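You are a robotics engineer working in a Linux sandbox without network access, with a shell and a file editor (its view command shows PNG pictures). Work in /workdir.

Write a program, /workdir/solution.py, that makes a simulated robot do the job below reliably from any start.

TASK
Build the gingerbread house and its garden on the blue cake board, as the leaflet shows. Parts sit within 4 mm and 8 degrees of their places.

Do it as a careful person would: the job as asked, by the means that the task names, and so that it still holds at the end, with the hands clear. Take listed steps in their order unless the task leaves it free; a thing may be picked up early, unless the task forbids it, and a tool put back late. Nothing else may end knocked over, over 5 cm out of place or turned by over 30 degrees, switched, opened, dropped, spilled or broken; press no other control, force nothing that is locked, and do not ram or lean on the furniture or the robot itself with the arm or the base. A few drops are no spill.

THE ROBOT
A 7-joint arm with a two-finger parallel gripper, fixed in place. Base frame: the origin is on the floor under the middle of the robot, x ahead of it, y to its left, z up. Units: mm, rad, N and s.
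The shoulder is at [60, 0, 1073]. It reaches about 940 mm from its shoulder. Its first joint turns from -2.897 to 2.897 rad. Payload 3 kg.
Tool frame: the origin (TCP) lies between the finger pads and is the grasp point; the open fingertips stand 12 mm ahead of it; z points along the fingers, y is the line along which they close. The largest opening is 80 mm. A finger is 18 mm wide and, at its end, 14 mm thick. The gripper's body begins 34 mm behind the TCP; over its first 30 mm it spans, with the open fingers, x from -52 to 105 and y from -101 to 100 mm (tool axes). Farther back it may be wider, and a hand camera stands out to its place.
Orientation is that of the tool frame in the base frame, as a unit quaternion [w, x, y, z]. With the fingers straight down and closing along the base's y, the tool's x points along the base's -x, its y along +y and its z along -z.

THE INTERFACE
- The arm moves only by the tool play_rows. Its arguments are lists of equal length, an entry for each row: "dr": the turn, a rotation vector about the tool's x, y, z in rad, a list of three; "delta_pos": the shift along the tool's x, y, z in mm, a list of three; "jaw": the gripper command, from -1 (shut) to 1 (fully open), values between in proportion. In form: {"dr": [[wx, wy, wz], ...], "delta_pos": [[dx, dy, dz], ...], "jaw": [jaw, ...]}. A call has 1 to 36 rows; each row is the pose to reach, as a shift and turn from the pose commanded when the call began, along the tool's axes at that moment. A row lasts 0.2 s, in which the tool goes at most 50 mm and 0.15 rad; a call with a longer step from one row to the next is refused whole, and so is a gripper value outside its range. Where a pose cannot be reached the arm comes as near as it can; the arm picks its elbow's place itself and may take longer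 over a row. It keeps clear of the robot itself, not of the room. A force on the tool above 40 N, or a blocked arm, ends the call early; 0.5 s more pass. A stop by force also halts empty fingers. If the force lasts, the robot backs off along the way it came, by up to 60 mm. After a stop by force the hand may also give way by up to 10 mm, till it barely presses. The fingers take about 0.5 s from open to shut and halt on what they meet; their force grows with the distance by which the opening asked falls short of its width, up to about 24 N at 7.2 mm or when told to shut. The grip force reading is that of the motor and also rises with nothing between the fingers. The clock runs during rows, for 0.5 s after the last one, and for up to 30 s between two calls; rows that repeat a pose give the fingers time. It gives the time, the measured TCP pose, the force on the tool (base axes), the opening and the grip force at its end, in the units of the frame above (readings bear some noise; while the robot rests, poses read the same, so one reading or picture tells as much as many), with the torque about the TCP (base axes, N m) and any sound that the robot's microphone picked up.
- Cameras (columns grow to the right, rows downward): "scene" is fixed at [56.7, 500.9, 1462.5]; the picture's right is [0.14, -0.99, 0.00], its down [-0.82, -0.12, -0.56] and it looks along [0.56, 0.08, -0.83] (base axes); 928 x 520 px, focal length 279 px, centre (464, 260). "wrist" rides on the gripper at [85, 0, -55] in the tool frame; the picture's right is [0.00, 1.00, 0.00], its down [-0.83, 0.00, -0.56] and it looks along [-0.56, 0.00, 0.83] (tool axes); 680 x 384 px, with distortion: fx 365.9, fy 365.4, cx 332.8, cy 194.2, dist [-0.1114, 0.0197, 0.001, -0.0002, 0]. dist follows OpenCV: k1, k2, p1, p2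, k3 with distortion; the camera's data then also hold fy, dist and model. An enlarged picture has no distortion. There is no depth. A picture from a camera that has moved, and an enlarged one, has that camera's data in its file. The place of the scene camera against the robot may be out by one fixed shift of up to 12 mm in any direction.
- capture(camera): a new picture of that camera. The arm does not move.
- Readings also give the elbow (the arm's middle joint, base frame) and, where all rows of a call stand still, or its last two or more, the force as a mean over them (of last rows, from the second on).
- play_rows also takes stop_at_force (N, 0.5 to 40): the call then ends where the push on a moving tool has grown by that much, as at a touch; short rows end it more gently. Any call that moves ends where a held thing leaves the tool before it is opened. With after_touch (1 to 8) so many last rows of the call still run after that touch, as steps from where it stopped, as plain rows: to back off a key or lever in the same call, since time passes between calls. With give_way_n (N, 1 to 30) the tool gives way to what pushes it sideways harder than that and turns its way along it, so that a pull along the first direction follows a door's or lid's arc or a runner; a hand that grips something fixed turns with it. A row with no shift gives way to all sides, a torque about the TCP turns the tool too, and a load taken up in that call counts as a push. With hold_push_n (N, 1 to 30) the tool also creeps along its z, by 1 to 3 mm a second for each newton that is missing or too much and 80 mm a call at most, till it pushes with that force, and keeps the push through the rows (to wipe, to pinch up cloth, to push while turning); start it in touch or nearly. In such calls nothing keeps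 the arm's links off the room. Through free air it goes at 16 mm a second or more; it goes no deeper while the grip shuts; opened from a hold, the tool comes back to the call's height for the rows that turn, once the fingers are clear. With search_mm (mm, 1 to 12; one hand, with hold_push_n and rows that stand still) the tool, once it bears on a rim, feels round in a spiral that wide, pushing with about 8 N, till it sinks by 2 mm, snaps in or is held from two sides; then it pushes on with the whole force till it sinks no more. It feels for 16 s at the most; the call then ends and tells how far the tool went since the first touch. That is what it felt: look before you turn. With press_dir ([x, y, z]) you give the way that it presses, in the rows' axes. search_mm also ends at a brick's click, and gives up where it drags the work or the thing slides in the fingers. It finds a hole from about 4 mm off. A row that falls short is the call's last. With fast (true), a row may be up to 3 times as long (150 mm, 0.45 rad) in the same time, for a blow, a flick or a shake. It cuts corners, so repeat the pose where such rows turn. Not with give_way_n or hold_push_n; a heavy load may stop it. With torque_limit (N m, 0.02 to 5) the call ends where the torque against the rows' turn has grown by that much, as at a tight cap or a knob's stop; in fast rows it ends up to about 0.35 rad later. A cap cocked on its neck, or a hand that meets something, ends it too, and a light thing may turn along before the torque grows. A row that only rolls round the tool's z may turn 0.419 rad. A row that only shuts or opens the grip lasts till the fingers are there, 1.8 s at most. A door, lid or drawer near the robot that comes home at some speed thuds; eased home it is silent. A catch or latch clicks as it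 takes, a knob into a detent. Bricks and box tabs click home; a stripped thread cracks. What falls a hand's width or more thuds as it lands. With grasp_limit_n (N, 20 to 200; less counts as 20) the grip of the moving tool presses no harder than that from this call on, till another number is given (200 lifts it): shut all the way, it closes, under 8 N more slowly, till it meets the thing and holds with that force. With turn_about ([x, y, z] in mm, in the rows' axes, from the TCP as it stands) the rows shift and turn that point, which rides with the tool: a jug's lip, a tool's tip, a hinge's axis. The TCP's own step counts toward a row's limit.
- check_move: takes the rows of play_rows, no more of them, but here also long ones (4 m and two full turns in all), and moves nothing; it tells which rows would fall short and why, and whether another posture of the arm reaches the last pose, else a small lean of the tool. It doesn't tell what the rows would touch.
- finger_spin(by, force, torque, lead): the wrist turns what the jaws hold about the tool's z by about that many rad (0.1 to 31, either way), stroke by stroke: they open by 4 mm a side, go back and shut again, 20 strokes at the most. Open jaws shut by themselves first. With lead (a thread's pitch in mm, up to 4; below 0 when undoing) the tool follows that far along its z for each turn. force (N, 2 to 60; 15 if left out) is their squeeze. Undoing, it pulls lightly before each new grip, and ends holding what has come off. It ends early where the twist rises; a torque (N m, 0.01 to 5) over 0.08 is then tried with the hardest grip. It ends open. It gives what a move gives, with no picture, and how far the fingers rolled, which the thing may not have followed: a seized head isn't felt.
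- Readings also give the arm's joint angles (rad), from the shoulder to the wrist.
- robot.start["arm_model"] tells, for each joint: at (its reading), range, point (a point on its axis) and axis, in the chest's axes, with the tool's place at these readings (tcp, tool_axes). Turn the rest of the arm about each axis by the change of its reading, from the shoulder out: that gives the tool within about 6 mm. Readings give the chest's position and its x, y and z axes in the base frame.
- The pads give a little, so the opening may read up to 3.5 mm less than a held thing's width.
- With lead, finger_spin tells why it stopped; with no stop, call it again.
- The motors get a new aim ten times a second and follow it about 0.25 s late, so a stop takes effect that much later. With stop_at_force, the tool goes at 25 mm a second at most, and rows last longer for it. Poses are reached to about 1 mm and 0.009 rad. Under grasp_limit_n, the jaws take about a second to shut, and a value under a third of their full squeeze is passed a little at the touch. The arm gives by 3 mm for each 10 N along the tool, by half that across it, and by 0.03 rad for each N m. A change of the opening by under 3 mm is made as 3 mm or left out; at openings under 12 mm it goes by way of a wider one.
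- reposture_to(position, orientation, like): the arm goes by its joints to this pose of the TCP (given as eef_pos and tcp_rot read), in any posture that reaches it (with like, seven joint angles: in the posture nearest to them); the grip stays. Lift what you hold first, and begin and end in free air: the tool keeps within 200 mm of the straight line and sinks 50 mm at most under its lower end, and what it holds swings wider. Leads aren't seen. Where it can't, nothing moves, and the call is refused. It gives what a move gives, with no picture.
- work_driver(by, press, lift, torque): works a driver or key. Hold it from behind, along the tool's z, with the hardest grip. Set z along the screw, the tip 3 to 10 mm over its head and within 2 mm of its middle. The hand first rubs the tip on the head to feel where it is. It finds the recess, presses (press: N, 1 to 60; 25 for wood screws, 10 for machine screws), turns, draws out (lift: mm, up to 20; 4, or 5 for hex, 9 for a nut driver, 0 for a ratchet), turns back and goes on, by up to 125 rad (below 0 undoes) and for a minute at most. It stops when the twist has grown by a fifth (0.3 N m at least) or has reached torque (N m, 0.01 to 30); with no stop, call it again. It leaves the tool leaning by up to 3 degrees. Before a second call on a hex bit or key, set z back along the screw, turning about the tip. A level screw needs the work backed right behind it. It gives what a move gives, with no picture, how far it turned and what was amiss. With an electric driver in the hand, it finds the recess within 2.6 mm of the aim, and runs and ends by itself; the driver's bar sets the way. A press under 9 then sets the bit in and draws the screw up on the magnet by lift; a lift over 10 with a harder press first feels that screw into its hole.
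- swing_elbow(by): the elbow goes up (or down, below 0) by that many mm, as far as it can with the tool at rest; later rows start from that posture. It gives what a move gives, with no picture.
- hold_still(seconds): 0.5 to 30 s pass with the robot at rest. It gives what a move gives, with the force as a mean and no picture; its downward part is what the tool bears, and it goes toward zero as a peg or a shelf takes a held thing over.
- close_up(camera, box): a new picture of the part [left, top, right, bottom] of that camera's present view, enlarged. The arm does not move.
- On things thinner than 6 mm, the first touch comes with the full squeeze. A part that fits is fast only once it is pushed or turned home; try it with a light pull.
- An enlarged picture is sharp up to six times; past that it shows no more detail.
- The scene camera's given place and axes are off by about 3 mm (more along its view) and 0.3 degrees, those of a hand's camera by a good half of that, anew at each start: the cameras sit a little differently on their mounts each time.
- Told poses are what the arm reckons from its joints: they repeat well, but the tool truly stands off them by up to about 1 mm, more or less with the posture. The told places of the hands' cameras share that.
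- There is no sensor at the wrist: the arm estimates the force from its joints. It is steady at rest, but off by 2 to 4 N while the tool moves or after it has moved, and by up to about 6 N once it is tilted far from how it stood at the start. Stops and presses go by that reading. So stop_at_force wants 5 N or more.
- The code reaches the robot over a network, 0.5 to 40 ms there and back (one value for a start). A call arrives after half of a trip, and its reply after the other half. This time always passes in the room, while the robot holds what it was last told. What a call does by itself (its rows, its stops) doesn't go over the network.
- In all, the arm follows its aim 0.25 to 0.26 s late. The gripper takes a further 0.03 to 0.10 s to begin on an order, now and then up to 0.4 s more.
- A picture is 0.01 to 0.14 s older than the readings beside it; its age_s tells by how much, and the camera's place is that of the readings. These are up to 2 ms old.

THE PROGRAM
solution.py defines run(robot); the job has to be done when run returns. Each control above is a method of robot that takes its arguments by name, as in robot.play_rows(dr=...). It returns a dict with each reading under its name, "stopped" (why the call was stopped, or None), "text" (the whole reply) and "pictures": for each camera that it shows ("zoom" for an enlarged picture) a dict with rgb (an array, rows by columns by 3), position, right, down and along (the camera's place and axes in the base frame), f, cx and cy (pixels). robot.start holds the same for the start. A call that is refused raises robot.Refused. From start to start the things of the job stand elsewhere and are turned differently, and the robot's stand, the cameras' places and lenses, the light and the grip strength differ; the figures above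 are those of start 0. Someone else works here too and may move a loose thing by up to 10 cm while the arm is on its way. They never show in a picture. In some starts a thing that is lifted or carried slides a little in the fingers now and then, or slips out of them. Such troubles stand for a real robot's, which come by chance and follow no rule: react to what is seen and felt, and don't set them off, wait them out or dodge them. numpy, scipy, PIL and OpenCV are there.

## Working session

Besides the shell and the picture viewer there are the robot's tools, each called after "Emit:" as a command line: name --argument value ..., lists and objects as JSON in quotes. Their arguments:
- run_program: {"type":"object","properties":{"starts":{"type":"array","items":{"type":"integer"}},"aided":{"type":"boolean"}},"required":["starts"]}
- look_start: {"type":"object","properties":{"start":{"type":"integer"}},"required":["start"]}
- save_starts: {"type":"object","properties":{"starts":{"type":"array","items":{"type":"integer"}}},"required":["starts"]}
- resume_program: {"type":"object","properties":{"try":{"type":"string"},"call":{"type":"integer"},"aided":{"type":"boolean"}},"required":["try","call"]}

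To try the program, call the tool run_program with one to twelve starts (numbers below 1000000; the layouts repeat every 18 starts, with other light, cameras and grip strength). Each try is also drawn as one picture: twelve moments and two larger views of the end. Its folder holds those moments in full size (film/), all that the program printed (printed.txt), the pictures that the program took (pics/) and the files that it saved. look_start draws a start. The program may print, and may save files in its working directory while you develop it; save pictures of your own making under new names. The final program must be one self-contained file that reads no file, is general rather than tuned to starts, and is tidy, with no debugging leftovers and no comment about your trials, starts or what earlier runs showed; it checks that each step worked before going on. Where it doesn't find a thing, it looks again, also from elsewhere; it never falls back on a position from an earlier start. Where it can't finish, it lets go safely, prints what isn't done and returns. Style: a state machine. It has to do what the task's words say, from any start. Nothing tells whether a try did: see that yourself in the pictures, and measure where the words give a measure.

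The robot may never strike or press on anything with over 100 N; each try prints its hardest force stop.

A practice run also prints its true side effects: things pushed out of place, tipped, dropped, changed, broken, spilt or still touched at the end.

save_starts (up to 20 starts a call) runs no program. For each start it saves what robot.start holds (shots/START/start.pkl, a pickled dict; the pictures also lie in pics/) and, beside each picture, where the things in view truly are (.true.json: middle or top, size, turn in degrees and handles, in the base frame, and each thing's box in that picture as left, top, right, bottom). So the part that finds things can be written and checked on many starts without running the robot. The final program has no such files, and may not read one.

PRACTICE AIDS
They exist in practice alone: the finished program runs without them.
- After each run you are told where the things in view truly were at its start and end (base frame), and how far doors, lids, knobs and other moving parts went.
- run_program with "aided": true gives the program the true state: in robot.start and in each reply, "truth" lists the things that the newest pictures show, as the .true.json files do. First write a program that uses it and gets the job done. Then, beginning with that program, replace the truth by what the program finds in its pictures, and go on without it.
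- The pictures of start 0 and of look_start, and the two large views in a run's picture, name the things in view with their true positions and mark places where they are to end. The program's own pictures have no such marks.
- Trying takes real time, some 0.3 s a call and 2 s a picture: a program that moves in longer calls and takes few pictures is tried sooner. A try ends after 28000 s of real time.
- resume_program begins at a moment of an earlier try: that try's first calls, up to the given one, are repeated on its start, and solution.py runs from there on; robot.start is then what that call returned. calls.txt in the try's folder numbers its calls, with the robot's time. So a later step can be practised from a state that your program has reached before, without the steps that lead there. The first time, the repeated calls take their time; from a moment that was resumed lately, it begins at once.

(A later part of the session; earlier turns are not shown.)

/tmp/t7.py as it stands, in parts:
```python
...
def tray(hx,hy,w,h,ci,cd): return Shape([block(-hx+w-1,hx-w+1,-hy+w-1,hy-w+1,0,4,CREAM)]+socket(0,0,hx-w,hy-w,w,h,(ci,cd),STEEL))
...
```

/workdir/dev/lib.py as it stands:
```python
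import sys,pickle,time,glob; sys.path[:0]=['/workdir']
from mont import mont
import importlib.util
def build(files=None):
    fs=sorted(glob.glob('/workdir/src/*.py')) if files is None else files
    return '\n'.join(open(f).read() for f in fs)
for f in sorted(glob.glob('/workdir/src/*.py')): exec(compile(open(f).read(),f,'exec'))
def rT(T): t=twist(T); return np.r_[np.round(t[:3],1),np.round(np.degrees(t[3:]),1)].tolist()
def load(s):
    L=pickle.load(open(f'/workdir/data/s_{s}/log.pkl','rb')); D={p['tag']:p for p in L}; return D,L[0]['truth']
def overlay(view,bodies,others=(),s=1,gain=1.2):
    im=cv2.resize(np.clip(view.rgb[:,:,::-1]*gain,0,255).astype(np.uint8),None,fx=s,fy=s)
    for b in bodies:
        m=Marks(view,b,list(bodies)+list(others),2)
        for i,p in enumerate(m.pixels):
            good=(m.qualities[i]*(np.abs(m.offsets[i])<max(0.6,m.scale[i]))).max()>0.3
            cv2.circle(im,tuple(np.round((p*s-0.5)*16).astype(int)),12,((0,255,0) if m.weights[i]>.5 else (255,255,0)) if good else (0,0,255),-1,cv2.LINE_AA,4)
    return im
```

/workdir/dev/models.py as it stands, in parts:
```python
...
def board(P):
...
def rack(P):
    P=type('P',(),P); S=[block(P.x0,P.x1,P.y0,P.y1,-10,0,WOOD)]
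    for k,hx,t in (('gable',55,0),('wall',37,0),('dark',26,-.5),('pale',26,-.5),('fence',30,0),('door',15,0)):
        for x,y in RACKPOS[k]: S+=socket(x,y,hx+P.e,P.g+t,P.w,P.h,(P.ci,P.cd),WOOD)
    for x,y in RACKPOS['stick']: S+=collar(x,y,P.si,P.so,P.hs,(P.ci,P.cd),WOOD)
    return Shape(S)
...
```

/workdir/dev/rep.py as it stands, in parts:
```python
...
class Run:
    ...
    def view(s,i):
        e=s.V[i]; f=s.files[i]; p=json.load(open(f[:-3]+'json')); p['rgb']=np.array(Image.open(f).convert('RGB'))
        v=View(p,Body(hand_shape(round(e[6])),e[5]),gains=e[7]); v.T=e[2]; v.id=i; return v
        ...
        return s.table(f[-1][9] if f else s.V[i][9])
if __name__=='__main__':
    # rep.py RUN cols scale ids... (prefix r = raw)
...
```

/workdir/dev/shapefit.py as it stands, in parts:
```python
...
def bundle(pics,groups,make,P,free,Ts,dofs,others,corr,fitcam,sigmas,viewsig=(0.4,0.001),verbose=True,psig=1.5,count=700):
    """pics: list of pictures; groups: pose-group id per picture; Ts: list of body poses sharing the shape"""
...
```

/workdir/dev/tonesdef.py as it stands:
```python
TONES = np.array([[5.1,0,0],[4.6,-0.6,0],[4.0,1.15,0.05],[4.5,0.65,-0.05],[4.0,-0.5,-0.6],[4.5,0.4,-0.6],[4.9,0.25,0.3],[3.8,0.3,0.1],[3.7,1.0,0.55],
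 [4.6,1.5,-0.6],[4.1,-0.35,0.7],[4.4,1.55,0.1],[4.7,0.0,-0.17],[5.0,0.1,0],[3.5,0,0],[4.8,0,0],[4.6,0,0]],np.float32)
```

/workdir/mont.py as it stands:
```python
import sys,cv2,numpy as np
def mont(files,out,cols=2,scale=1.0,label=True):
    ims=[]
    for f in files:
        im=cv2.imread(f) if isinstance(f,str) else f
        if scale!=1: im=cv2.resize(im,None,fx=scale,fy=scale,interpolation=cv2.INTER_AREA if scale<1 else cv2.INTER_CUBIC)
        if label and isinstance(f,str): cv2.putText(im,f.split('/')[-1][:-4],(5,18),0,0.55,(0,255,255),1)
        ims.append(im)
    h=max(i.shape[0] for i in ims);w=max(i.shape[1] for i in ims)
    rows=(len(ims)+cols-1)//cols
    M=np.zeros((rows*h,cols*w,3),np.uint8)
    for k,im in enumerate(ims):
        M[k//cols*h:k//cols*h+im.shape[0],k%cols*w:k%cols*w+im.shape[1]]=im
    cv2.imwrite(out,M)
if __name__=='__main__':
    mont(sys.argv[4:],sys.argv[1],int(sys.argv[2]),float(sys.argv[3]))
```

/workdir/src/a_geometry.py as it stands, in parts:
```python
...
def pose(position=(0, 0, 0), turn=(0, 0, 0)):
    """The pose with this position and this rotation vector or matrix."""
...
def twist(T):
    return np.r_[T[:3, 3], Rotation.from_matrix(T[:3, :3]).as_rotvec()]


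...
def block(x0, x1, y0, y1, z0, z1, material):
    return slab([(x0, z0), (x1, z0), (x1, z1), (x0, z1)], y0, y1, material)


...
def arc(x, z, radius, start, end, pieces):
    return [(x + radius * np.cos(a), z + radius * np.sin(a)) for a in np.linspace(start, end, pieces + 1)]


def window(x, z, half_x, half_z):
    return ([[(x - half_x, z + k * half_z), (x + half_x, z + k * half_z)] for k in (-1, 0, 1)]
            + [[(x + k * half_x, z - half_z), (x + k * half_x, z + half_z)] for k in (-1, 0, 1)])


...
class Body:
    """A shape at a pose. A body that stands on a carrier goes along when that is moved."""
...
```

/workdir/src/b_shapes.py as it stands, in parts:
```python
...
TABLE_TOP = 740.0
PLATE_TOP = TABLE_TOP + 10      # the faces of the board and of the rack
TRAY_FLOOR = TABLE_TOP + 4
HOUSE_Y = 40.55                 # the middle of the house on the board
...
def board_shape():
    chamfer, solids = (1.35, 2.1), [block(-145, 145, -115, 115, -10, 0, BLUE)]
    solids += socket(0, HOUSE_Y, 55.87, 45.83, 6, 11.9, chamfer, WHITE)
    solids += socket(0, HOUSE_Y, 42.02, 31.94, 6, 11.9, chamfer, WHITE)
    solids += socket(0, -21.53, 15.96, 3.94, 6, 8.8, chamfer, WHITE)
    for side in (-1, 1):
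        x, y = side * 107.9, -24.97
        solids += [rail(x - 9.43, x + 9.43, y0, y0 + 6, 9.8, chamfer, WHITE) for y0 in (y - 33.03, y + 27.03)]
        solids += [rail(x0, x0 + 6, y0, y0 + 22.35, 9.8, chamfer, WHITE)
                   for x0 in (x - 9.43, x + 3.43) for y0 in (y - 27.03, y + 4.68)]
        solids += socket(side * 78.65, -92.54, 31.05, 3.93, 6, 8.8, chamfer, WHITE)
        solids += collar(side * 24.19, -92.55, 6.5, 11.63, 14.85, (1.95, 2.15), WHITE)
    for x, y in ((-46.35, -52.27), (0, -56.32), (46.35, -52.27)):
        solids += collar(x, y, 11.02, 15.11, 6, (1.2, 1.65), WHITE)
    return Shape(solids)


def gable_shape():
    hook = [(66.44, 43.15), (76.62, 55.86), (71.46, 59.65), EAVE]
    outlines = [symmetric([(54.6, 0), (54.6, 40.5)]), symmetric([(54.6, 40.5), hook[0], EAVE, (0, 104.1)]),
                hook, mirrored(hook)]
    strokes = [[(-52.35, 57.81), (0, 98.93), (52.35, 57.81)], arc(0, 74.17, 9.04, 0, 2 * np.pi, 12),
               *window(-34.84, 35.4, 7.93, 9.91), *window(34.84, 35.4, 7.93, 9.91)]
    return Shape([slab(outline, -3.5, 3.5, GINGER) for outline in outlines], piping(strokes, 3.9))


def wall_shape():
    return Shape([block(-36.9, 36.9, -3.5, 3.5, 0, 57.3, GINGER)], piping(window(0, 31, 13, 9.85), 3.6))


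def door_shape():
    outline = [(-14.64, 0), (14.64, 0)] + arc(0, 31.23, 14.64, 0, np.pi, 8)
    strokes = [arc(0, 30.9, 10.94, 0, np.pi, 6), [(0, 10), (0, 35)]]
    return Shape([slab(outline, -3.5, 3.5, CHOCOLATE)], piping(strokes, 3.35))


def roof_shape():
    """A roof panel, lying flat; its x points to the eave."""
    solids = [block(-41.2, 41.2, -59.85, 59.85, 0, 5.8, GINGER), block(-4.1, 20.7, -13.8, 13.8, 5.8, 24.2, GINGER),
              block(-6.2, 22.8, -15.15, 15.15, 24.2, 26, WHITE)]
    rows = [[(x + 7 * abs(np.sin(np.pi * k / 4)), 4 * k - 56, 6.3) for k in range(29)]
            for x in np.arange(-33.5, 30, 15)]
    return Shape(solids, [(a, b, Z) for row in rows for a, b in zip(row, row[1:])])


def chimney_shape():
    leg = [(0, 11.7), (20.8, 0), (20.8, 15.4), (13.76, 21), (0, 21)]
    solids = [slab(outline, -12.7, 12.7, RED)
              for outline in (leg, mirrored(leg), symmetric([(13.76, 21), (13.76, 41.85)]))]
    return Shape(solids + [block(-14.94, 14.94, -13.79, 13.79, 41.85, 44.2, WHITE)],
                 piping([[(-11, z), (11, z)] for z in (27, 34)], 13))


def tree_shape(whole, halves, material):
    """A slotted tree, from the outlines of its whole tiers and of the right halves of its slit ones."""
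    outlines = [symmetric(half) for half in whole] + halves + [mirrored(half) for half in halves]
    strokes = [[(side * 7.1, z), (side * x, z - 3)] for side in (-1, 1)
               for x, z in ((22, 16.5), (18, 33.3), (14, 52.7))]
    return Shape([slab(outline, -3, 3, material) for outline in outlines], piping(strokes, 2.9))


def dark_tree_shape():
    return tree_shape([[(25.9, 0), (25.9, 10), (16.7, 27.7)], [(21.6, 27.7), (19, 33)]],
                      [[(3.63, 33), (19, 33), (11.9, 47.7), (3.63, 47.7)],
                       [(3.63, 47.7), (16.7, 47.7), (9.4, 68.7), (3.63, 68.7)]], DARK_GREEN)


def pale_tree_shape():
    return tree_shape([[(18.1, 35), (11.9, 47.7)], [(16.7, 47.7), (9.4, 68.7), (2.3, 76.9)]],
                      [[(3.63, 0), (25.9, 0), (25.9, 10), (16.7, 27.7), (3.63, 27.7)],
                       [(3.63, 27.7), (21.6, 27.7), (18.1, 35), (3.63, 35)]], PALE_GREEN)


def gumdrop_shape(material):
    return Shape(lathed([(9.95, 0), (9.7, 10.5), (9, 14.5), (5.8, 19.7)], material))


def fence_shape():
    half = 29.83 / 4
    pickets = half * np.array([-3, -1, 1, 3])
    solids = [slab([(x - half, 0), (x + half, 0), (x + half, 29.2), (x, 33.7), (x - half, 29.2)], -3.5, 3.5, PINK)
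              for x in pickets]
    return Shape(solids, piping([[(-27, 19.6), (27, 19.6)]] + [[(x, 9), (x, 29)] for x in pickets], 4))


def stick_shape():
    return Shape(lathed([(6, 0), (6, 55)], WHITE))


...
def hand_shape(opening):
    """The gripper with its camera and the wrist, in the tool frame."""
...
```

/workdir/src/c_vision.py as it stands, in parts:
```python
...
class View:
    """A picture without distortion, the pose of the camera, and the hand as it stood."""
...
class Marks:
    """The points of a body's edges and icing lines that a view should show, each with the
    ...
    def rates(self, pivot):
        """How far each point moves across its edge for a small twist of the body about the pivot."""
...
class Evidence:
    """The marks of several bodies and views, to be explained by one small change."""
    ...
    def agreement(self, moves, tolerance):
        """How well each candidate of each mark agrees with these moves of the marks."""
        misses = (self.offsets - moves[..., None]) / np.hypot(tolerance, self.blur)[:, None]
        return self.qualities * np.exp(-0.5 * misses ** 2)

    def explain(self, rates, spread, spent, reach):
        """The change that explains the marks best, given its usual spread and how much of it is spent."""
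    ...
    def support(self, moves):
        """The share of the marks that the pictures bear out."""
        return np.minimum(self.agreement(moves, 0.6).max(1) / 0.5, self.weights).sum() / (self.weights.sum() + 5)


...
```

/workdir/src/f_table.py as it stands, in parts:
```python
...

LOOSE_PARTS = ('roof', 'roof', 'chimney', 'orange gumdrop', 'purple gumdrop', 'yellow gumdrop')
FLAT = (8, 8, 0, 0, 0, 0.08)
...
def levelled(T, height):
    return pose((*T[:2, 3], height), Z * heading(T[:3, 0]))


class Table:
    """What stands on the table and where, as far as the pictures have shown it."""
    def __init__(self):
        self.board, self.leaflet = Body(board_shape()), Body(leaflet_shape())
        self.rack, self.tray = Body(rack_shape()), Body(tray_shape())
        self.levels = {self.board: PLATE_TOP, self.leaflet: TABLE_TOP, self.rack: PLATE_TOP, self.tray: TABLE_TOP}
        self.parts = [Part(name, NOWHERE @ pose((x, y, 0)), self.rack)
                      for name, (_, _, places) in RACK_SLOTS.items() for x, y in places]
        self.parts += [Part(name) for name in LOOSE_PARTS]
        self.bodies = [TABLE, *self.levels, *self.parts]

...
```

View /workdir/m.png

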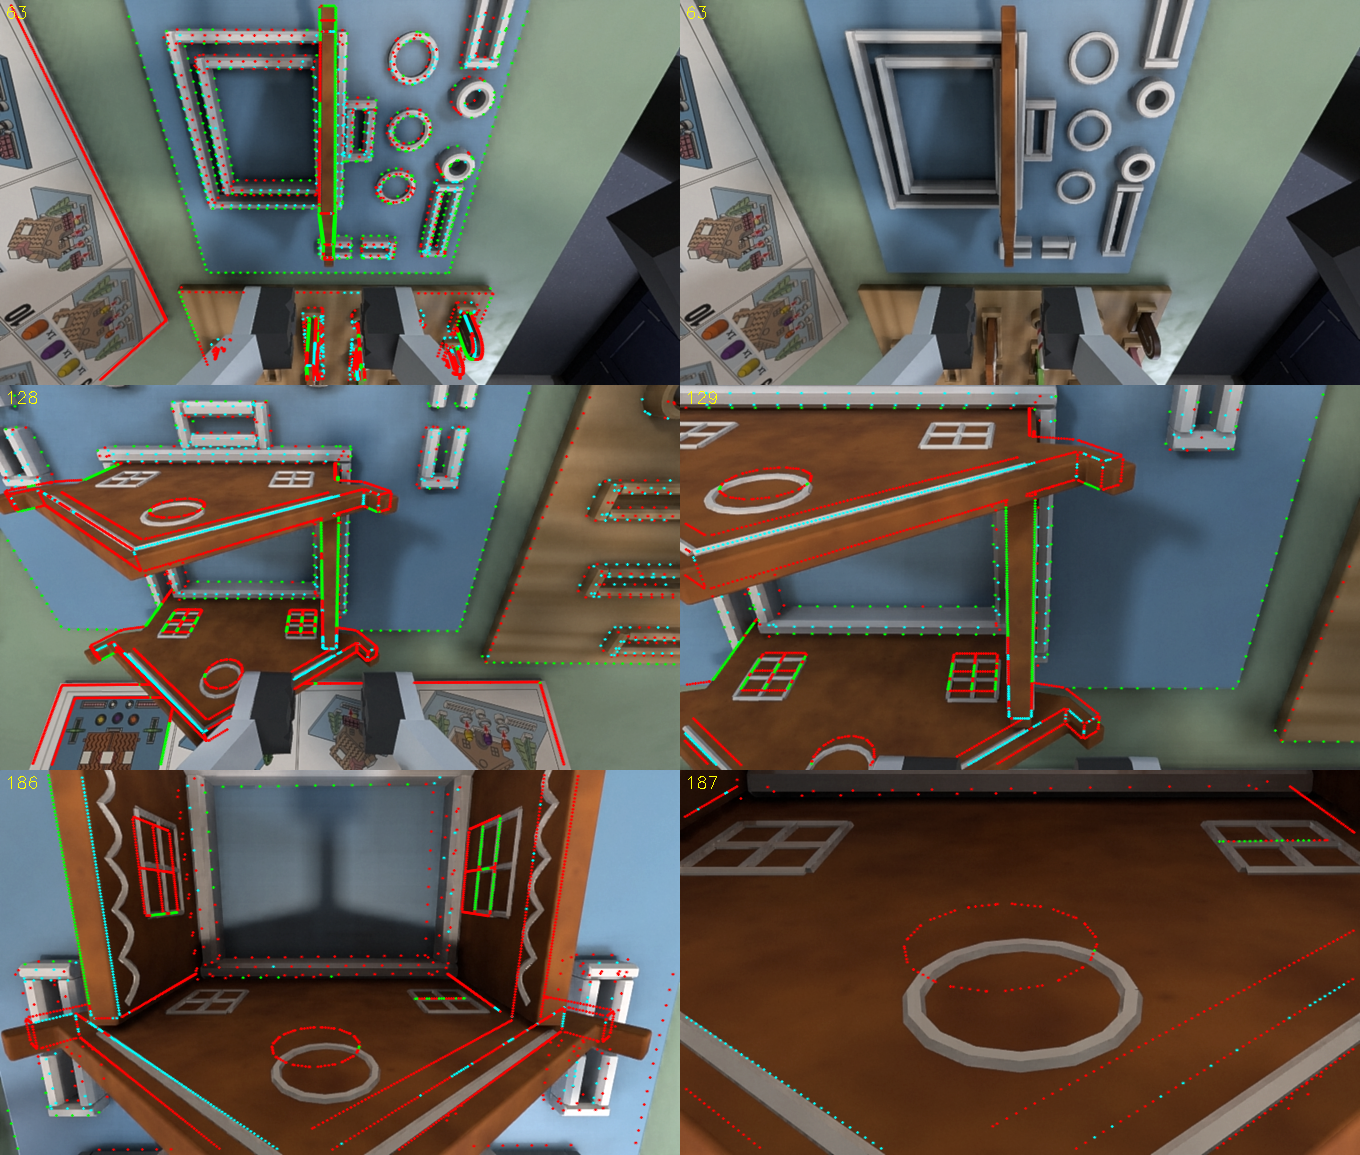

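```bash
cd /workdir; export OMP_NUM_THREADS=1; cat > /tmp/b.py <<'E'
import sys; sys.path[:0]=['/workdir/dev']
from lib import *
def joint(groups,views,others,zs):
    n=len(groups); spread=np.r_[np.concatenate([[5,5,z,0.02] for z in zs]),[3]*3,[0.006]*3,np.tile([0.4]*3+[0.001]*3,len(views))]
    spent=np.zeros(len(spread))
    for reach in (8,5,3,2,2,2):
        ms=[];bl=[]
        for gi,g in enumerate(groups):
          for b in g:
            for vi,v in enumerate(views):
                m=Marks(v,b,others,reach,400 if b is g[0] else 100)
                if not len(m): continue
                own=np.zeros((len(m),len(views),6)); own[:,vi]=-m.rates(v.T); bo=np.zeros((len(m),n,4)); bo[:,gi]=m.rates(g[0].T)[:,[0,1,2,5]]
                ms.append(m); bl.append(np.c_[bo.reshape(len(m),-1),own[:,vi],own.reshape(len(m),-1)])
        E=Evidence(ms); R=np.vstack(bl); ch=E.explain(R,spread,spent,reach); spent+=ch
        for gi,g in enumerate(groups): g[0].T=g[0].T@pose(ch[4*gi:4*gi+3],Z*ch[4*gi+3])
        c=pose(spent[4*n:4*n+3],spent[4*n+3:4*n+6])
        for v,w in zip(views,spent[4*n+6:].reshape(-1,6)): v.T=v.told@c@pose(w[:3],w[3:])
    return c,E.support(R@ch)
for s in map(int,sys.argv[1:]):
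    D,tr=load(s); corr,g,Ts=pickle.load(open(f'/tmp/sv{s}.pkl','rb')); t=Table()
    t.board.T,t.leaflet.T,t.rack.T,t.tray.T=Ts[1],Ts[2],Ts[3],Ts[-1]
    for p,T in zip(t.parts[13:],Ts[-7:-1]): p.T=T
    vs=[View(D[k],Body(hand_shape(80),pose(D[k]['p'],D[k]['R'])),np.eye(4),g) for k in ('over0','over1','board0','board1','board2','rack0','rack1')]
    for v in vs: v.T=v.told
    c,su=joint([[t.board],[t.rack]+t.parts[:13]],vs,t.bodies,(5,5))
    print(s,rT(c),'board z %.1f rack z %.1f  diff %.1f sup %.2f'%(t.board.T[2,3],t.rack.T[2,3],t.board.T[2,3]-t.rack.T[2,3],su),flush=True)
E
(python3 /tmp/b.py 0 2 4 6 8 10 & python3 /tmp/b.py 1 3 5 7 9 14; wait)
```

```text
0 [-1.0, 0.9, -3.5, 0.1, 0.0, 0.0] board z 754.4 rack z 751.3  diff 3.1 sup 0.65
1 [-0.5, -0.3, -6.3, -0.1, -0.1, -0.1] board z 754.3 rack z 751.4  diff 2.9 sup 0.70
2 [-0.2, 1.4, -1.5, -0.2, 0.1, -0.1] board z 753.4 rack z 750.6  diff 2.8 sup 0.67
3 [0.7, -1.0, 0.3, -0.1, 0.1, -0.3] board z 753.3 rack z 750.5  diff 2.8 sup 0.71
4 [-0.7, 1.5, -2.8, -0.1, -0.0, -0.2] board z 754.7 rack z 752.3  diff 2.5 sup 0.71
5 [0.6, 1.0, -1.8, -0.0, 0.0, -0.1] board z 753.5 rack z 750.7  diff 2.8 sup 0.73
6 [0.1, 0.4, -0.6, -0.1, -0.0, -0.0] board z 754.3 rack z 751.7  diff 2.7 sup 0.70
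7 [1.0, -0.5, 1.5, -0.1, -0.0, 0.2] board z 753.9 rack z 751.1  diff 2.8 sup 0.67
8 [-0.8, -2.2, -2.9, -0.1, -0.1, 0.0] board z 754.5 rack z 751.5  diff 3.0 sup 0.71
9 [-0.0, -1.5, -2.6, -0.1, 0.0, -0.0] board z 753.5 rack z 750.8  diff 2.7 sup 0.73
10 [-1.1, -0.3, 1.1, -0.1, 0.1, -0.1] board z 753.9 rack z 751.3  diff 2.6 sup 0.69
14 [-0.5, -1.6, -0.1, 0.1, -0.1, -0.0] board z 753.8 rack z 751.1  diff 2.8 sup 0.73
```

```bash
cd /workdir; wc -l dev/shapefit.py dev/models.py; cat dev/shapefit.py | head -90; python3 - <<'E'
import pickle
L=pickle.load(open('/workdir/data/s_3/log.pkl','rb'))
seen=set()
for t in L[0]['truth']:
    if t['name'] not in seen: seen.add(t['name']); print(t['name'],t['size'],t['foot_top_z'],t['centre'][2])
E
```

```text
  50 dev/shapefit.py
  79 dev/models.py
 129 total
import sys,pickle; sys.path[:0]=['/workdir','/workdir/dev']
from models import *
from mont import mont
exec(open('/workdir/dev/tonesdef.py').read()); exec(open('/workdir/src/c_vision.py').read())
TABLE=Body(Shape([block(-600,1500,-600,1500,730,740,CLOTH)]),np.eye(4))
def draw(view,marks,res=None,s=1):
    im=cv2.resize(np.clip(view.rgb[:,:,::-1]*1.2,0,255).astype(np.uint8),None,fx=s,fy=s)
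    for k,m in enumerate(marks):
        for i,p in enumerate(m.pixels):
            good=(m.qualities[i]*(np.abs(m.offsets[i])<0.6)).max()>0.3
            cv2.circle(im,tuple(np.round((p*s-0.5)*16).astype(int)),14,((0,255,0) if m.weights[i]>.5 else (255,255,0)) if good else (0,0,255),-1,cv2.LINE_AA,4)
    return im
def pts(shape,m):
    pc=np.vstack([shape.edges[:,:2],shape.lines[:,:2]])[m.source]
    return pc[:,0]+m.share[:,None]*(pc[:,1]-pc[:,0])
def bundle(pics,groups,make,P,free,Ts,dofs,others,corr,fitcam,sigmas,viewsig=(0.4,0.001),verbose=True,psig=1.5,count=700):
    """pics: list of pictures; groups: pose-group id per picture; Ts: list of body poses sharing the shape"""
    G=sorted(set(groups)); gv=np.zeros((len(G),6)); P=dict(P); P0=dict(P); corr=corr.copy(); Ts=[T.copy() for T in Ts]
    views=[View(p) for p in pics]; dofs=np.array(dofs,float); fd=np.flatnonzero(dofs)
    for sg in sigmas:
        shape=make(P); bodies=[Body(shape,T) for T in Ts]; rowsJ=[];rowsr=[];W=[];M=[]
        shapes=[make({**P,k:P[k]+1e-3}) for k in free]
        n=len(free)+len(Ts)*len(fd)+6+6*len(G); o1=len(free); o2=o1+len(Ts)*len(fd); offs=[];qs=[]
        for v,g in zip(views,groups):
            gi=G.index(g); v.T=v.told@corr@pose(gv[gi,:3],gv[gi,3:]); ms=[]
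            for bi,b in enumerate(bodies):
                m=Marks(v,b,bodies+others,max(3*sg,1.5),count)
                if not len(m): continue
                ms.append(m); J=np.zeros((len(m),n)); rb=m.rates(b.T,b.T)
                for k,s2 in enumerate(shapes): J[:,k]=((pts(s2,m)-m.points)/1e-3*rb[:,:3]).sum(1)
                J[:,o1+bi*len(fd):o1+(bi+1)*len(fd)]=rb[:,fd]
                rc=-m.rates(b.T,v.T); J[:,o2:o2+6]=rc; J[:,o2+6+6*gi:o2+12+6*gi]=rc
                rowsJ.append(J); offs.append(m.offsets); qs.append(m.qualities*m.weights[:,None])
            M.append(ms)
        J=np.vstack(rowsJ); offs=np.vstack(offs); qs=np.vstack(qs)
        ps=np.r_[np.full(o1,psig),np.tile(dofs[fd],len(Ts)),np.array([3,3,3,.006,.006,.006])*(1 if fitcam else 1e-5),np.tile([viewsig[0]]*3+[viewsig[1]]*3,len(G))]
        cur=np.r_[[P[k]-P0[k] for k in free],np.zeros(o2-o1),twist(corr)*fitcam,gv.ravel()]
        d=np.zeros(n)
        for it in range(6):
            r=offs-(J@d)[:,None]; l=qs*np.exp(-0.5*(r/sg)**2); k=l.argmax(1); ii=np.arange(len(k)); w=l[ii,k]/(max(sg,0.4)**2*4)
            d=np.linalg.solve(J.T@(J*w[:,None])+np.diag(1/ps**2),J.T@(w*offs[ii,k])-cur/ps**2)
        for i,kk in enumerate(free): P[kk]+=d[i]
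        for bi in range(len(Ts)):
            t=np.zeros(6); t[fd]=d[o1+bi*len(fd):o1+(bi+1)*len(fd)]; Ts[bi]=Ts[bi]@pose(t[:3],t[3:])
        corr=corr@pose(d[o2:o2+3],d[o2+3:o2+6]); gv+=d[o2+6:].reshape(-1,6)
        rr=r[ii,k][l[ii,k]>0.15]
        if verbose: print('sg',sg,'n',len(k),'inl',len(rr),'rms %.3f'%rr.std())
    return P,Ts,corr,gv,views,M
def rp(P): return {k:round(float(v),2) for k,v in P.items()}
def rT(T): t=twist(T); return np.r_[np.round(t[:3],2),np.round(np.degrees(t[3:]),2)].tolist()
cake board [290.0, 230.0, 28.0] [740.0, 768.0] 754.0
gingerbread gable [154.0, 7.0, 105.0] [750.0, 855.0] 802.0
gingerbread wall [74.0, 7.0, 58.0] [750.0, 808.0] 779.0
gingerbread roof [83.0, 120.0, 27.0] [744.0, 771.0] 757.0
dark tree biscuit [52.0, 6.0, 70.0] [750.0, 820.0] 785.0
pale tree biscuit [52.0, 6.0, 78.0] [750.0, 828.0] 789.0
fence wafer [60.0, 7.0, 34.0] [750.0, 784.0] 767.0
candy stick [12.0, 12.0, 56.0] [750.0, 806.0] 778.0
chocolate door [30.0, 7.0, 47.0] [750.0, 797.0] 773.0
```

```bash
cd /workdir; export OMP_NUM_THREADS=1; cp -r src src_bak1; python3 - <<'E'
p='/workdir/src/b_shapes.py'; s=open(p).read()
s=s.replace('''PLATE_TOP = TABLE_TOP + 10      # the faces of the board and of the rack
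''','''BOARD_TOP = TABLE_TOP + 14
RACK_TOP = TABLE_TOP + 10
''')
s=s.replace("block(-145, 145, -115, 115, -10, 0, BLUE)","block(-145, 145, -115, 115, -14, 0, BLUE)")
s=s.replace("(0, 104.1)","(0, 105)").replace("block(-36.9, 36.9, -3.5, 3.5, 0, 57.3, GINGER)","block(-37, 37, -3.5, 3.5, 0, 58, GINGER)")
s=s.replace("[(-14.64, 0), (14.64, 0)] + arc(0, 31.23, 14.64, 0, np.pi, 8)","[(-14.84, 0), (14.84, 0)] + arc(0, 32.01, 14.84, 0, np.pi, 8)")
s=s.replace("68.7","70").replace("76.9","78").replace("(6, 55)","(6, 56)").replace("25.9","26").replace("59.85","60")
s=s.replace("(19, 33)","(19.01, 34.01)").replace("(3.63, 33)","(3.63, 34.01)").replace("(18.1, 35)","(18.1, 36.01)").replace("(3.63, 35)","(3.63, 36.01)").replace("(26, 10)","(26, 10.5)")
s=s.replace("24.2, 26, WHITE","24.2, 26.9, WHITE").replace("window(0, 31, 13, 9.85)","window(0, 31.7, 13.01, 9.85)")
s=s.replace("(3.63, 21)","(3.63, 21.01)").replace("(13.76, 21)","(13.76, 21.01)").replace("(0, 21)","(0, 21.01)").replace("(9, 14.5)","(9.01, 14.5)")
open(p,'w').write(s)
import re
for f in ('c_vision','d_arm'):
    p=f'/workdir/src/{f}.py'; s=open(p).read(); open(p,'w').write(s.replace('PLATE_TOP','RACK_TOP'))
p='/workdir/src/f_table.py'; s=open(p).read()
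s=s.replace("self.board: PLATE_TOP","self.board: BOARD_TOP").replace("self.rack: PLATE_TOP","self.rack: RACK_TOP"); open(p,'w').write(s)
E
cat > dev/bundle.py <<'E'
"""Global shape fit: float literals of b_shapes.py are the parameters (tied within a function)."""
import sys; sys.path[:0]=['/workdir/dev']
from lib import *
import lib,ast,multiprocessing as mp,re
SRC=open('/workdir/src/b_shapes.py').read(); FIX={3.5,0.1,740.0,37.9}
MAKERS={'board':'board_shape','rack':'rack_shape','gable':'gable_shape','wall':'wall_shape','door':'door_shape','roof':'roof_shape','chimney':'chimney_shape','dark tree':'dark_tree_shape','pale tree':'pale_tree_shape','fence':'fence_shape','candy stick':'stick_shape','tray':'tray_shape','gum':'gumdrop_shape'}
GROUP={'HOUSE_Y':'board_shape','EAVE':'gable_shape','RACK_SLOTS':'rack_shape','dark_tree_shape':'tree_shape','pale_tree_shape':'tree_shape'}
KEYS=[]; SITES=[]
tree=ast.parse(SRC)
class Tr(ast.NodeTransformer):
    def visit_Constant(s,n):
        if isinstance(n.value,float) and n.value not in FIX and s.fn not in('hand_shape','leaflet_shape'):
            k=(s.fn,n.value)
            if k not in KEYS: KEYS.append(k)
            SITES.append((n.lineno,n.col_offset,n.end_col_offset,KEYS.index(k)))
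            return ast.copy_location(ast.Subscript(ast.Name('PP',ast.Load()),ast.Constant(KEYS.index(k)),ast.Load()),n)
        return n
for i,node in enumerate(tree.body):
    t=Tr(); t.fn=getattr(node,'name',None) or getattr(node.targets[0],'id','x'); t.fn=GROUP.get(t.fn,t.fn); tree.body[i]=t.visit(node)
CODE=compile(ast.fix_missing_locations(tree),'b','exec'); P0=np.array([k[1] for k in KEYS])
def make(P,name):
    ns=dict(vars(lib)); ns['PP']=P; exec(CODE,ns)
    if 'gumdrop' in name: return ns['gumdrop_shape']({'o':ORANGE,'p':PURPLE,'y':YELLOW}[name[0]])
    return ns[MAKERS[name]]()
def pcs(sh): return np.vstack([sh.edges[:,:2],sh.lines[:,:2]])
def shapes(P):
    out={}
    for name in [n for n in MAKERS if n!='gum']+['orange gumdrop','purple gumdrop','yellow gumdrop']:
        fn=MAKERS['gum' if 'gumdrop' in name else name]; fn=GROUP.get(fn,fn); sh=make(P,name); D={}
        for i,k in enumerate(KEYS):
            if k[0]==fn: Q=P.copy(); Q[i]+=1e-3; D[i]=(pcs(make(Q,name))-pcs(sh))/1e-3
        out[name]=sh,D
    return out
TAGS=('over0','over1','over-1','board0','board1','board2','rack0','rack1','tray0')
def init(s):
    D,tr=load(s); corr,g,Ts=pickle.load(open(f'/tmp/sv{s}.pkl','rb')); t=Table()
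    t.board.T,t.leaflet.T,t.rack.T,t.tray.T=levelled(Ts[1],754),Ts[2],Ts[3],Ts[-1]
    for p,T in zip(t.parts[13:],Ts[-7:-1]): p.T=levelled(T,744 if T[2,3]>741 else 740)
    return dict(s=s,g=g,corr=corr@pose((0,0,-3)),Ts=[b.local for b in t.bodies],w=np.zeros((len(TAGS),6)),dz=0)
def normal(a):
    st,SH,reach,tol=a; D,tr=load(st['s']); t=Table(); names=[None,'board',None,'rack','tray']+[p.name for p in t.parts]
    for b,T,n in zip(t.bodies,st['Ts'],names):
        b.local=T
        if n: b.shape=SH[n][0]
    nP=len(KEYS); nb=len(t.bodies); o1=nP; o2=o1+4*nb; n=o2+7+6*len(TAGS); Js=[];ms=[]
    for vi,k in enumerate(TAGS):
        v=View(D[k],Body(hand_shape(80),pose(D[k]['p'],D[k]['R'])),st['corr'],st['g']); v.T=pose((0,0,-st['dz']))@v.T@pose(st['w'][vi,:3],st['w'][vi,3:])
        for bi,(b,name) in enumerate(zip(t.bodies,names)):
            if not name or (k.startswith('over') and bi>4): continue
            m=Marks(v,b,t.bodies,reach,900 if bi<5 else 250)
            if not len(m): continue
            J=np.zeros((len(m),n)); rb=m.rates(b.T)
            for i,d in SH[name][1].items(): d=d[m.source]; J[:,i]=((d[:,0]+m.share[:,None]*(d[:,1]-d[:,0]))*rb[:,:3]).sum(1)
            J[:,o1+4*bi:o1+4*bi+4]=rb[:,[0,1,2,5]]
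            if b.carrier: J[:,o1+12:o1+16]=m.rates(t.rack.T)[:,[0,1,2,5]]
            rc=-m.rates(v.T); J[:,o2:o2+6]=rc; J[:,o2+6]=rb[:,2]; J[:,o2+7+6*vi:o2+13+6*vi]=rc; Js.append(J); ms.append(m)
    J=np.vstack(Js); E=Evidence(ms)
    sp=np.r_[np.concatenate([[.3,.3,1e-3,.01] if b.carrier else [5,5,1e-3 if i<5 else 0.3,.05] for i,b in enumerate(t.bodies)]),[3]*3,[.006]*3,0.5,np.tile([.4]*3+[.001]*3,len(TAGS))]
    cur=np.r_[np.zeros(4*nb),twist(st['corr']),st['dz'],st['w'].ravel()]
    d=E.explain(J[:,nP:],sp,cur,min(reach,2.5)) if reach<=2.5 else None
    if d is None:
        d=np.zeros(n-nP)
        for to in np.geomspace(2,tol,6):
            ag=E.agreement(J[:,nP:]@d,to); be=ag.argmax(1); r=np.arange(len(be)); W=J[:,nP:].T*ag[r,be]/(4*(to**2+E.blur**2))
            d=np.linalg.solve(W@J[:,nP:]+np.diag(sp**-2.),W@E.offsets[r,be]-cur/sp**2)
    ag=E.agreement(J[:,nP:]@d,tol); be=ag.argmax(1); r=np.arange(len(be)); W=J.T*ag[r,be]/(4*(tol**2+E.blur**2))
    H=W@J; b=W@E.offsets[r,be]; H[nP:,nP:]+=np.diag(sp**-2.); b[nP:]-=cur/sp**2
    return H,b,E.support(J[:,nP:]@d)
if __name__=='__main__':
    S=[init(s) for s in range(18)]; P=P0.copy(); nP=len(P); print(nP,'parameters')
    for reach,tol in ((5,1.0),(3,0.8),(2.5,0.6),(2,0.45),(2,0.35),(2,0.35)):
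        SH=shapes(P)
        with mp.Pool(2) as pool: out=pool.map(normal,[(st,SH,reach,tol) for st in S])
        A=np.eye(nP)/0.3**2; g=-(P-P0)/0.3**2
        for H,b,_ in out:
            K=np.linalg.solve(H[nP:,nP:],np.c_[H[nP:,:nP],b[nP:]]); A+=H[:nP,:nP]-H[:nP,nP:]@K[:,:-1]; g+=b[:nP]-H[:nP,nP:]@K[:,-1]
        dP=np.linalg.solve(A,g); P+=dP
        for st,(H,b,_) in zip(S,out):
            d=np.linalg.solve(H[nP:,nP:],b[nP:]-H[nP:,:nP]@dP); nb=len(st['Ts'])
            st['Ts']=[T@pose(d[4*i:4*i+3],Z*d[4*i+3]) for i,T in enumerate(st['Ts'])]; d=d[4*nb:]
            st['corr']=st['corr']@pose(d[:3],d[3:6]); st['dz']+=d[6]; st['w']+=d[7:].reshape(-1,6)
        print('support %.3f'%np.mean([o[2] for o in out]),'max step %.2f'%np.abs(dP).max(),'dz',np.round([st['dz'] for st in S],1).tolist(),flush=True)
    print('corr mean',np.round(np.mean([twist(st['corr']) for st in S],0),3),'sd',np.round(np.std([twist(st['corr']) for st in S],0),3))
    lines=SRC.split('\n')
    for ln,a,b,i in sorted(SITES,reverse=True): lines[ln-1]=lines[ln-1][:a]+'%.2f'%P[i]+lines[ln-1][b:]
    open('/tmp/b_shapes_new.py','w').write('\n'.join(lines)); pickle.dump(S,open('/tmp/bundle.pkl','wb'))
E
time python3 dev/bundle.py; sed -n 8,128p /tmp/b_shapes_new.py | grep -v '^$'
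```

```text
139 parameters
support 0.679 max step 0.94 dz [0.0, 0.0, -0.1, -0.0, 0.1, -0.0, 0.1, -0.0, 0.1, -0.0, -0.0, 0.1, -0.0, -0.0, 0.1, -0.1, 0.1, 0.2]
support 0.704 max step 0.41 dz [0.0, 0.0, -0.1, -0.0, 0.1, -0.1, 0.1, -0.0, 0.1, -0.0, -0.0, 0.1, -0.0, -0.0, 0.1, -0.0, 0.1, 0.2]
support 0.707 max step 0.93 dz [0.0, -0.0, -0.2, -0.1, 0.1, -0.1, 0.1, -0.0, 0.1, -0.1, -0.0, 0.1, -0.0, -0.1, 0.1, -0.1, 0.0, 0.1]
support 0.712 max step 0.50 dz [0.0, -0.0, -0.2, -0.1, 0.1, -0.1, 0.1, -0.1, 0.0, -0.1, -0.0, 0.0, -0.0, -0.1, 0.0, -0.1, 0.0, 0.1]
support 0.714 max step 0.44 dz [0.0, -0.0, -0.2, -0.1, 0.1, -0.1, 0.0, -0.1, 0.0, -0.2, 0.0, 0.0, -0.0, -0.1, 0.0, -0.1, 0.0, 0.1]
support 0.716 max step 0.44 dz [0.0, -0.0, -0.2, -0.1, 0.1, -0.1, 0.0, -0.1, 0.0, -0.2, -0.0, -0.0, -0.1, -0.1, 0.0, -0.1, -0.0, 0.1]
corr mean [-2.040e-01  8.210e-01 -1.054e+00  1.000e-03 -0.000e+00 -1.000e-03] sd [7.310e-01 1.097e+00 2.132e+00 1.000e-03 2.000e-03 2.000e-03]
TABLE_TOP = 740.0
BOARD_TOP = TABLE_TOP + 14
RACK_TOP = TABLE_TOP + 10
TRAY_FLOOR = TABLE_TOP + 4
HOUSE_Y = 40.50                 # the middle of the house on the board
ROOF_PITCH = rad(37.9)
EAVE = (66.48, 53.09)           # where a gable's slope meets its hook
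def board_shape():
    chamfer, solids = (0.35, 2.06), [block(-145, 145, -115, 115, -14, 0, BLUE)]
    solids += socket(0, HOUSE_Y, 55.56, 45.49, 6, 11.36, chamfer, WHITE)
    solids += socket(0, HOUSE_Y, 41.93, 31.98, 6, 11.36, chamfer, WHITE)
    solids += socket(0, -21.04, 15.66, 4.15, 6, 8.65, chamfer, WHITE)
    for side in (-1, 1):
        x, y = side * 107.34, -24.95
        solids += [rail(x - 9.27, x + 9.27, y0, y0 + 6, 9.77, chamfer, WHITE) for y0 in (y - 32.66, y + 26.53)]
        solids += [rail(x0, x0 + 6, y0, y0 + 21.94, 9.77, chamfer, WHITE)
                   for x0 in (x - 9.27, x + 3.36) for y0 in (y - 26.53, y + 4.87)]
        solids += socket(side * 78.43, -92.28, 30.60, 3.84, 6, 8.65, chamfer, WHITE)
        solids += collar(side * 24.11, -92.20, 6.68, 11.20, 15.61, (1.66, 1.65), WHITE)
    for x, y in ((-46.15, -52.20), (0, -56.17), (46.15, -52.20)):
        solids += collar(x, y, 11.21, 14.53, 6, (-0.17, 1.99), WHITE)
    return Shape(solids)
def gable_shape():
    hook = [(66.57, 43.75), (76.67, 56.38), (71.67, 59.86), EAVE]
    outlines = [symmetric([(54.77, 0), (54.77, 40.90)]), symmetric([(54.77, 40.90), hook[0], EAVE, (0, 105)]),
                hook, mirrored(hook)]
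    strokes = [[(-52.78, 58.36), (0, 99.96), (52.78, 58.36)], arc(0, 74.77, 9.00, 0, 2 * np.pi, 12),
               *window(-35.08, 35.74, 8.03, 10.09), *window(35.08, 35.74, 8.03, 10.09)]
    return Shape([slab(outline, -3.5, 3.5, GINGER) for outline in outlines], piping(strokes, 3.86))
def wall_shape():
    return Shape([block(-37, 37, -3.5, 3.5, 0, 58, GINGER)], piping(window(0, 31.84, 13.05, 10.07), 3.79))
def door_shape():
    outline = [(-14.65, 0), (14.65, 0)] + arc(0, 32.12, 14.65, 0, np.pi, 8)
    strokes = [arc(0, 30.94, 10.99, 0, np.pi, 6), [(0, 10), (0, 35)]]
    return Shape([slab(outline, -3.5, 3.5, CHOCOLATE)], piping(strokes, 3.43))
def roof_shape():
    """A roof panel, lying flat; its x points to the eave."""
    solids = [block(-41.34, 41.34, -60, 60, 0, 6.24, GINGER), block(-4.22, 20.76, -13.68, 13.68, 6.24, 24.89, GINGER),
              block(-6.17, 23.12, -15.19, 15.19, 24.89, 26.02, WHITE)]
    rows = [[(x + 7 * abs(np.sin(np.pi * k / 4)), 4 * k - 56, 7.00) for k in range(29)]
            for x in np.arange(-33.81, 30, 15)]
    return Shape(solids, [(a, b, Z) for row in rows for a, b in zip(row, row[1:])])
def chimney_shape():
    leg = [(0, 12.56), (20.86, 0), (20.86, 15.74), (13.70, 21.31), (0, 21.31)]
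    solids = [slab(outline, -12.84, 12.84, RED)
              for outline in (leg, mirrored(leg), symmetric([(13.70, 21.31), (13.70, 42.68)]))]
    return Shape(solids + [block(-14.87, 14.87, -13.68, 13.68, 42.68, 45.26, WHITE)],
                 piping([[(-11, z), (11, z)] for z in (27, 34)], 13))
def tree_shape(whole, halves, material):
    """A slotted tree, from the outlines of its whole tiers and of the right halves of its slit ones."""
    outlines = [symmetric(half) for half in whole] + halves + [mirrored(half) for half in halves]
    strokes = [[(side * 7.10, z), (side * x, z - 3)] for side in (-1, 1)
               for x, z in ((22, 16.50), (18, 33.30), (14, 52.70))]
    return Shape([slab(outline, -3, 3, material) for outline in outlines], piping(strokes, 2.90))
def dark_tree_shape():
    return tree_shape([[(26, 0), (26, 10.55), (16.76, 27.82)], [(21.69, 27.82), (18.91, 34.23)]],
                      [[(3.83, 34.23), (18.91, 34.23), (12.04, 47.96), (3.83, 47.96)],
                       [(3.83, 47.96), (16.76, 47.96), (9.37, 70), (3.83, 70)]], DARK_GREEN)
def pale_tree_shape():
    return tree_shape([[(18.77, 36.18), (12.04, 47.96)], [(16.76, 47.96), (9.37, 70), (2.17, 78)]],
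                      [[(3.83, 0), (26, 0), (26, 10.55), (16.76, 27.82), (3.83, 27.82)],
                       [(3.83, 27.82), (21.69, 27.82), (18.77, 36.18), (3.83, 36.18)]], PALE_GREEN)
def gumdrop_shape(material):
    return Shape(lathed([(9.69, 0), (9.79, 9.90), (9.55, 13.94), (6.88, 19.56)], material))
def fence_shape():
    half = 29.69 / 4
    pickets = half * np.array([-3, -1, 1, 3])
    solids = [slab([(x - half, 0), (x + half, 0), (x + half, 30.62), (x, 34.82), (x - half, 30.62)], -3.5, 3.5, PINK)
              for x in pickets]
    return Shape(solids, piping([[(-27, 19.60), (27, 19.60)]] + [[(x, 9), (x, 29)] for x in pickets], 4))
def stick_shape():
    return Shape(lathed([(6, 0), (6, 56)], WHITE))
# The rack's slots, from the door's: for each kind of part their half length, half width and places.
RACK_SLOTS = {
    'gable': (57.41, 5.71, [(-68, 212), (-108, 265)]),
    'wall': (39.52, 5.71, [(-32, 159), (-144, 159)]),
    'door': (17.18, 5.71, [(0, 0)]),
    'dark tree': (28.08, 5.29, [(-78, 53), (-168, 53)]),
    'pale tree': (28.08, 5.29, [(-78, 106), (-168, 106)]),
    'fence': (32.05, 5.71, [(-78, 0), (-168, 0)]),
    'candy stick': (7, 7, [(0, 53), (0, 106)]),
}
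def rack_shape():
    solids = [block(-212.72, 36.54, -24.90, 294.43, -10, 0, WOOD)]
    for half_x, half_y, places in RACK_SLOTS.values():
        for x, y in places:
            solids += (collar(x, y, half_x, 11.83, 11.30, (-0.18, 2), WOOD, 12) if half_x == half_y
                       else socket(x, y, half_x, half_y, 4.32, 9.51, (-0.18, 2), WOOD))
    return Shape(solids)
def tray_shape():
    rim = [(0, 0), (2, 0), (8, 8.46), (7.81, 12), (3, 12), (0, 4)]
real	1m46.216s
user	3m4.475s
sys	0m15.638s
```

```bash
cd /workdir; export OMP_NUM_THREADS=1; python3 - <<'E'
import sys; sys.path[:0]=['/workdir/dev']
from rep import *
L=pickle.load(open('/workdir/runs/007_start4/log.pkl','rb'))
print([(p.get('tag'),round(p['f'])) for p in L if 'rgb' in p])
for d in ('003_start4','004_start4','005_start3','006_start5','002_start15'):
    try: L=pickle.load(open(f'/workdir/runs/{d}/log.pkl','rb')); print(d,[(p.get('tag'),round(p['f'])) for p in L if 'rgb' in p])
    except Exception as e: print(d,e)
r=Run('013'); ims=[]
for i,box in ((129,(300,0,680,214)),(161,(0,0,680,384)),(169,(0,0,680,384)),(172,(0,0,680,384))):
    im=r.view(i).rgb[box[1]:box[3],box[0]:box[2],::-1]; ims.append(cv2.resize(np.clip(im*1.3,0,255).astype(np.uint8),(680,384),interpolation=cv2.INTER_CUBIC))
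mont(ims,'/workdir/m.png',2,1)
E
```

```text
[('gable', 320), ('pale', 320), ('door', 320), ('stick', 320), ('chimney', 320), ('gum', 320), ('roof', 320)]
003_start4 [('board0', 366), ('boardfull0', 320), ('board0', 978), ('board0', 1193), ('board0', 1183), ('board0', 1223), ('board1', 366), ('boardfull1', 320), ('board1', 1070), ('board1', 1059), ('board1', 1062), ('board1', 1085), ('board2', 366), ('boardfull2', 320), ('board2', 976), ('board2', 968), ('board2', 1437), ('board2', 1223), ('board3', 366), ('boardfull3', 320), ('board3', 908), ('board3', 1166), ('board3', 1416), ('board3', 1336), ('board5', 366), ('boardfull5', 320), ('board5', 974), ('board5', 1402), ('board5', 986), ('board5', 1212)]
004_start4 [('rack0', 366), ('rackfull0', 320), ('gingerbread gable0', 992), ('gingerbread wall0', 1951), ('dark tree biscuit0', 1548), ('pale tree biscuit0', 1411), ('fence wafer0', 2333), ('candy stick0', 1994), ('chocolate door0', 2212), ('rack1', 366), ('rackfull1', 320), ('gingerbread gable1', 1194), ('gingerbread wall1', 2040), ('dark tree biscuit1', 1328), ('pale tree biscuit1', 1344), ('fence wafer1', 1682), ('candy stick1', 1871), ('chocolate door1', 1608), ('rack2', 366), ('rackfull2', 320), ('gingerbread gable2', 967), ('gingerbread wall2', 1755), ('dark tree biscuit2', 1553), ('pale tree biscuit2', 1397), ('fence wafer2', 2293), ('candy stick2', 1663), ('chocolate door2', 1868), ('tray0', 366), ('trayfull0', 320), ('roof', 953), ('loose', 1254), ('loose', 1306), ('loose', 1255), ('loose', 1282), ('tray1', 366), ('trayfull1', 320), ('roof', 1092), ('loose', 1008), ('loose', 1100), ('loose', 970), ('loose', 839), ('tray2', 366), ('trayfull2', 320), ('roof', 814), ('loose', 1298), ('loose', 1167), ('loose', 1450), ('loose', 1209)]
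005_start3 [('hand', 345), ('fingers', 751), ('hand', 345), ('fingers', 751), ('hand', 345), ('fingers', 751), ('w0.0', 320), ('w0.0', 738), ('w20.0', 320), ('w20.0', 738), ('w40.0', 320), ('w40.0', 738), ('w79.9', 320), ('w79.9', 738)]
006_start5 [('hand', 1596), ('fingers', 2456), ('hand', 1596), ('fingers', 2456), ('hand', 1596), ('fingers', 2456)]
002_start15 [Errno 2] No such file or directory: '/workdir/runs/002_start15/log.pkl'
```

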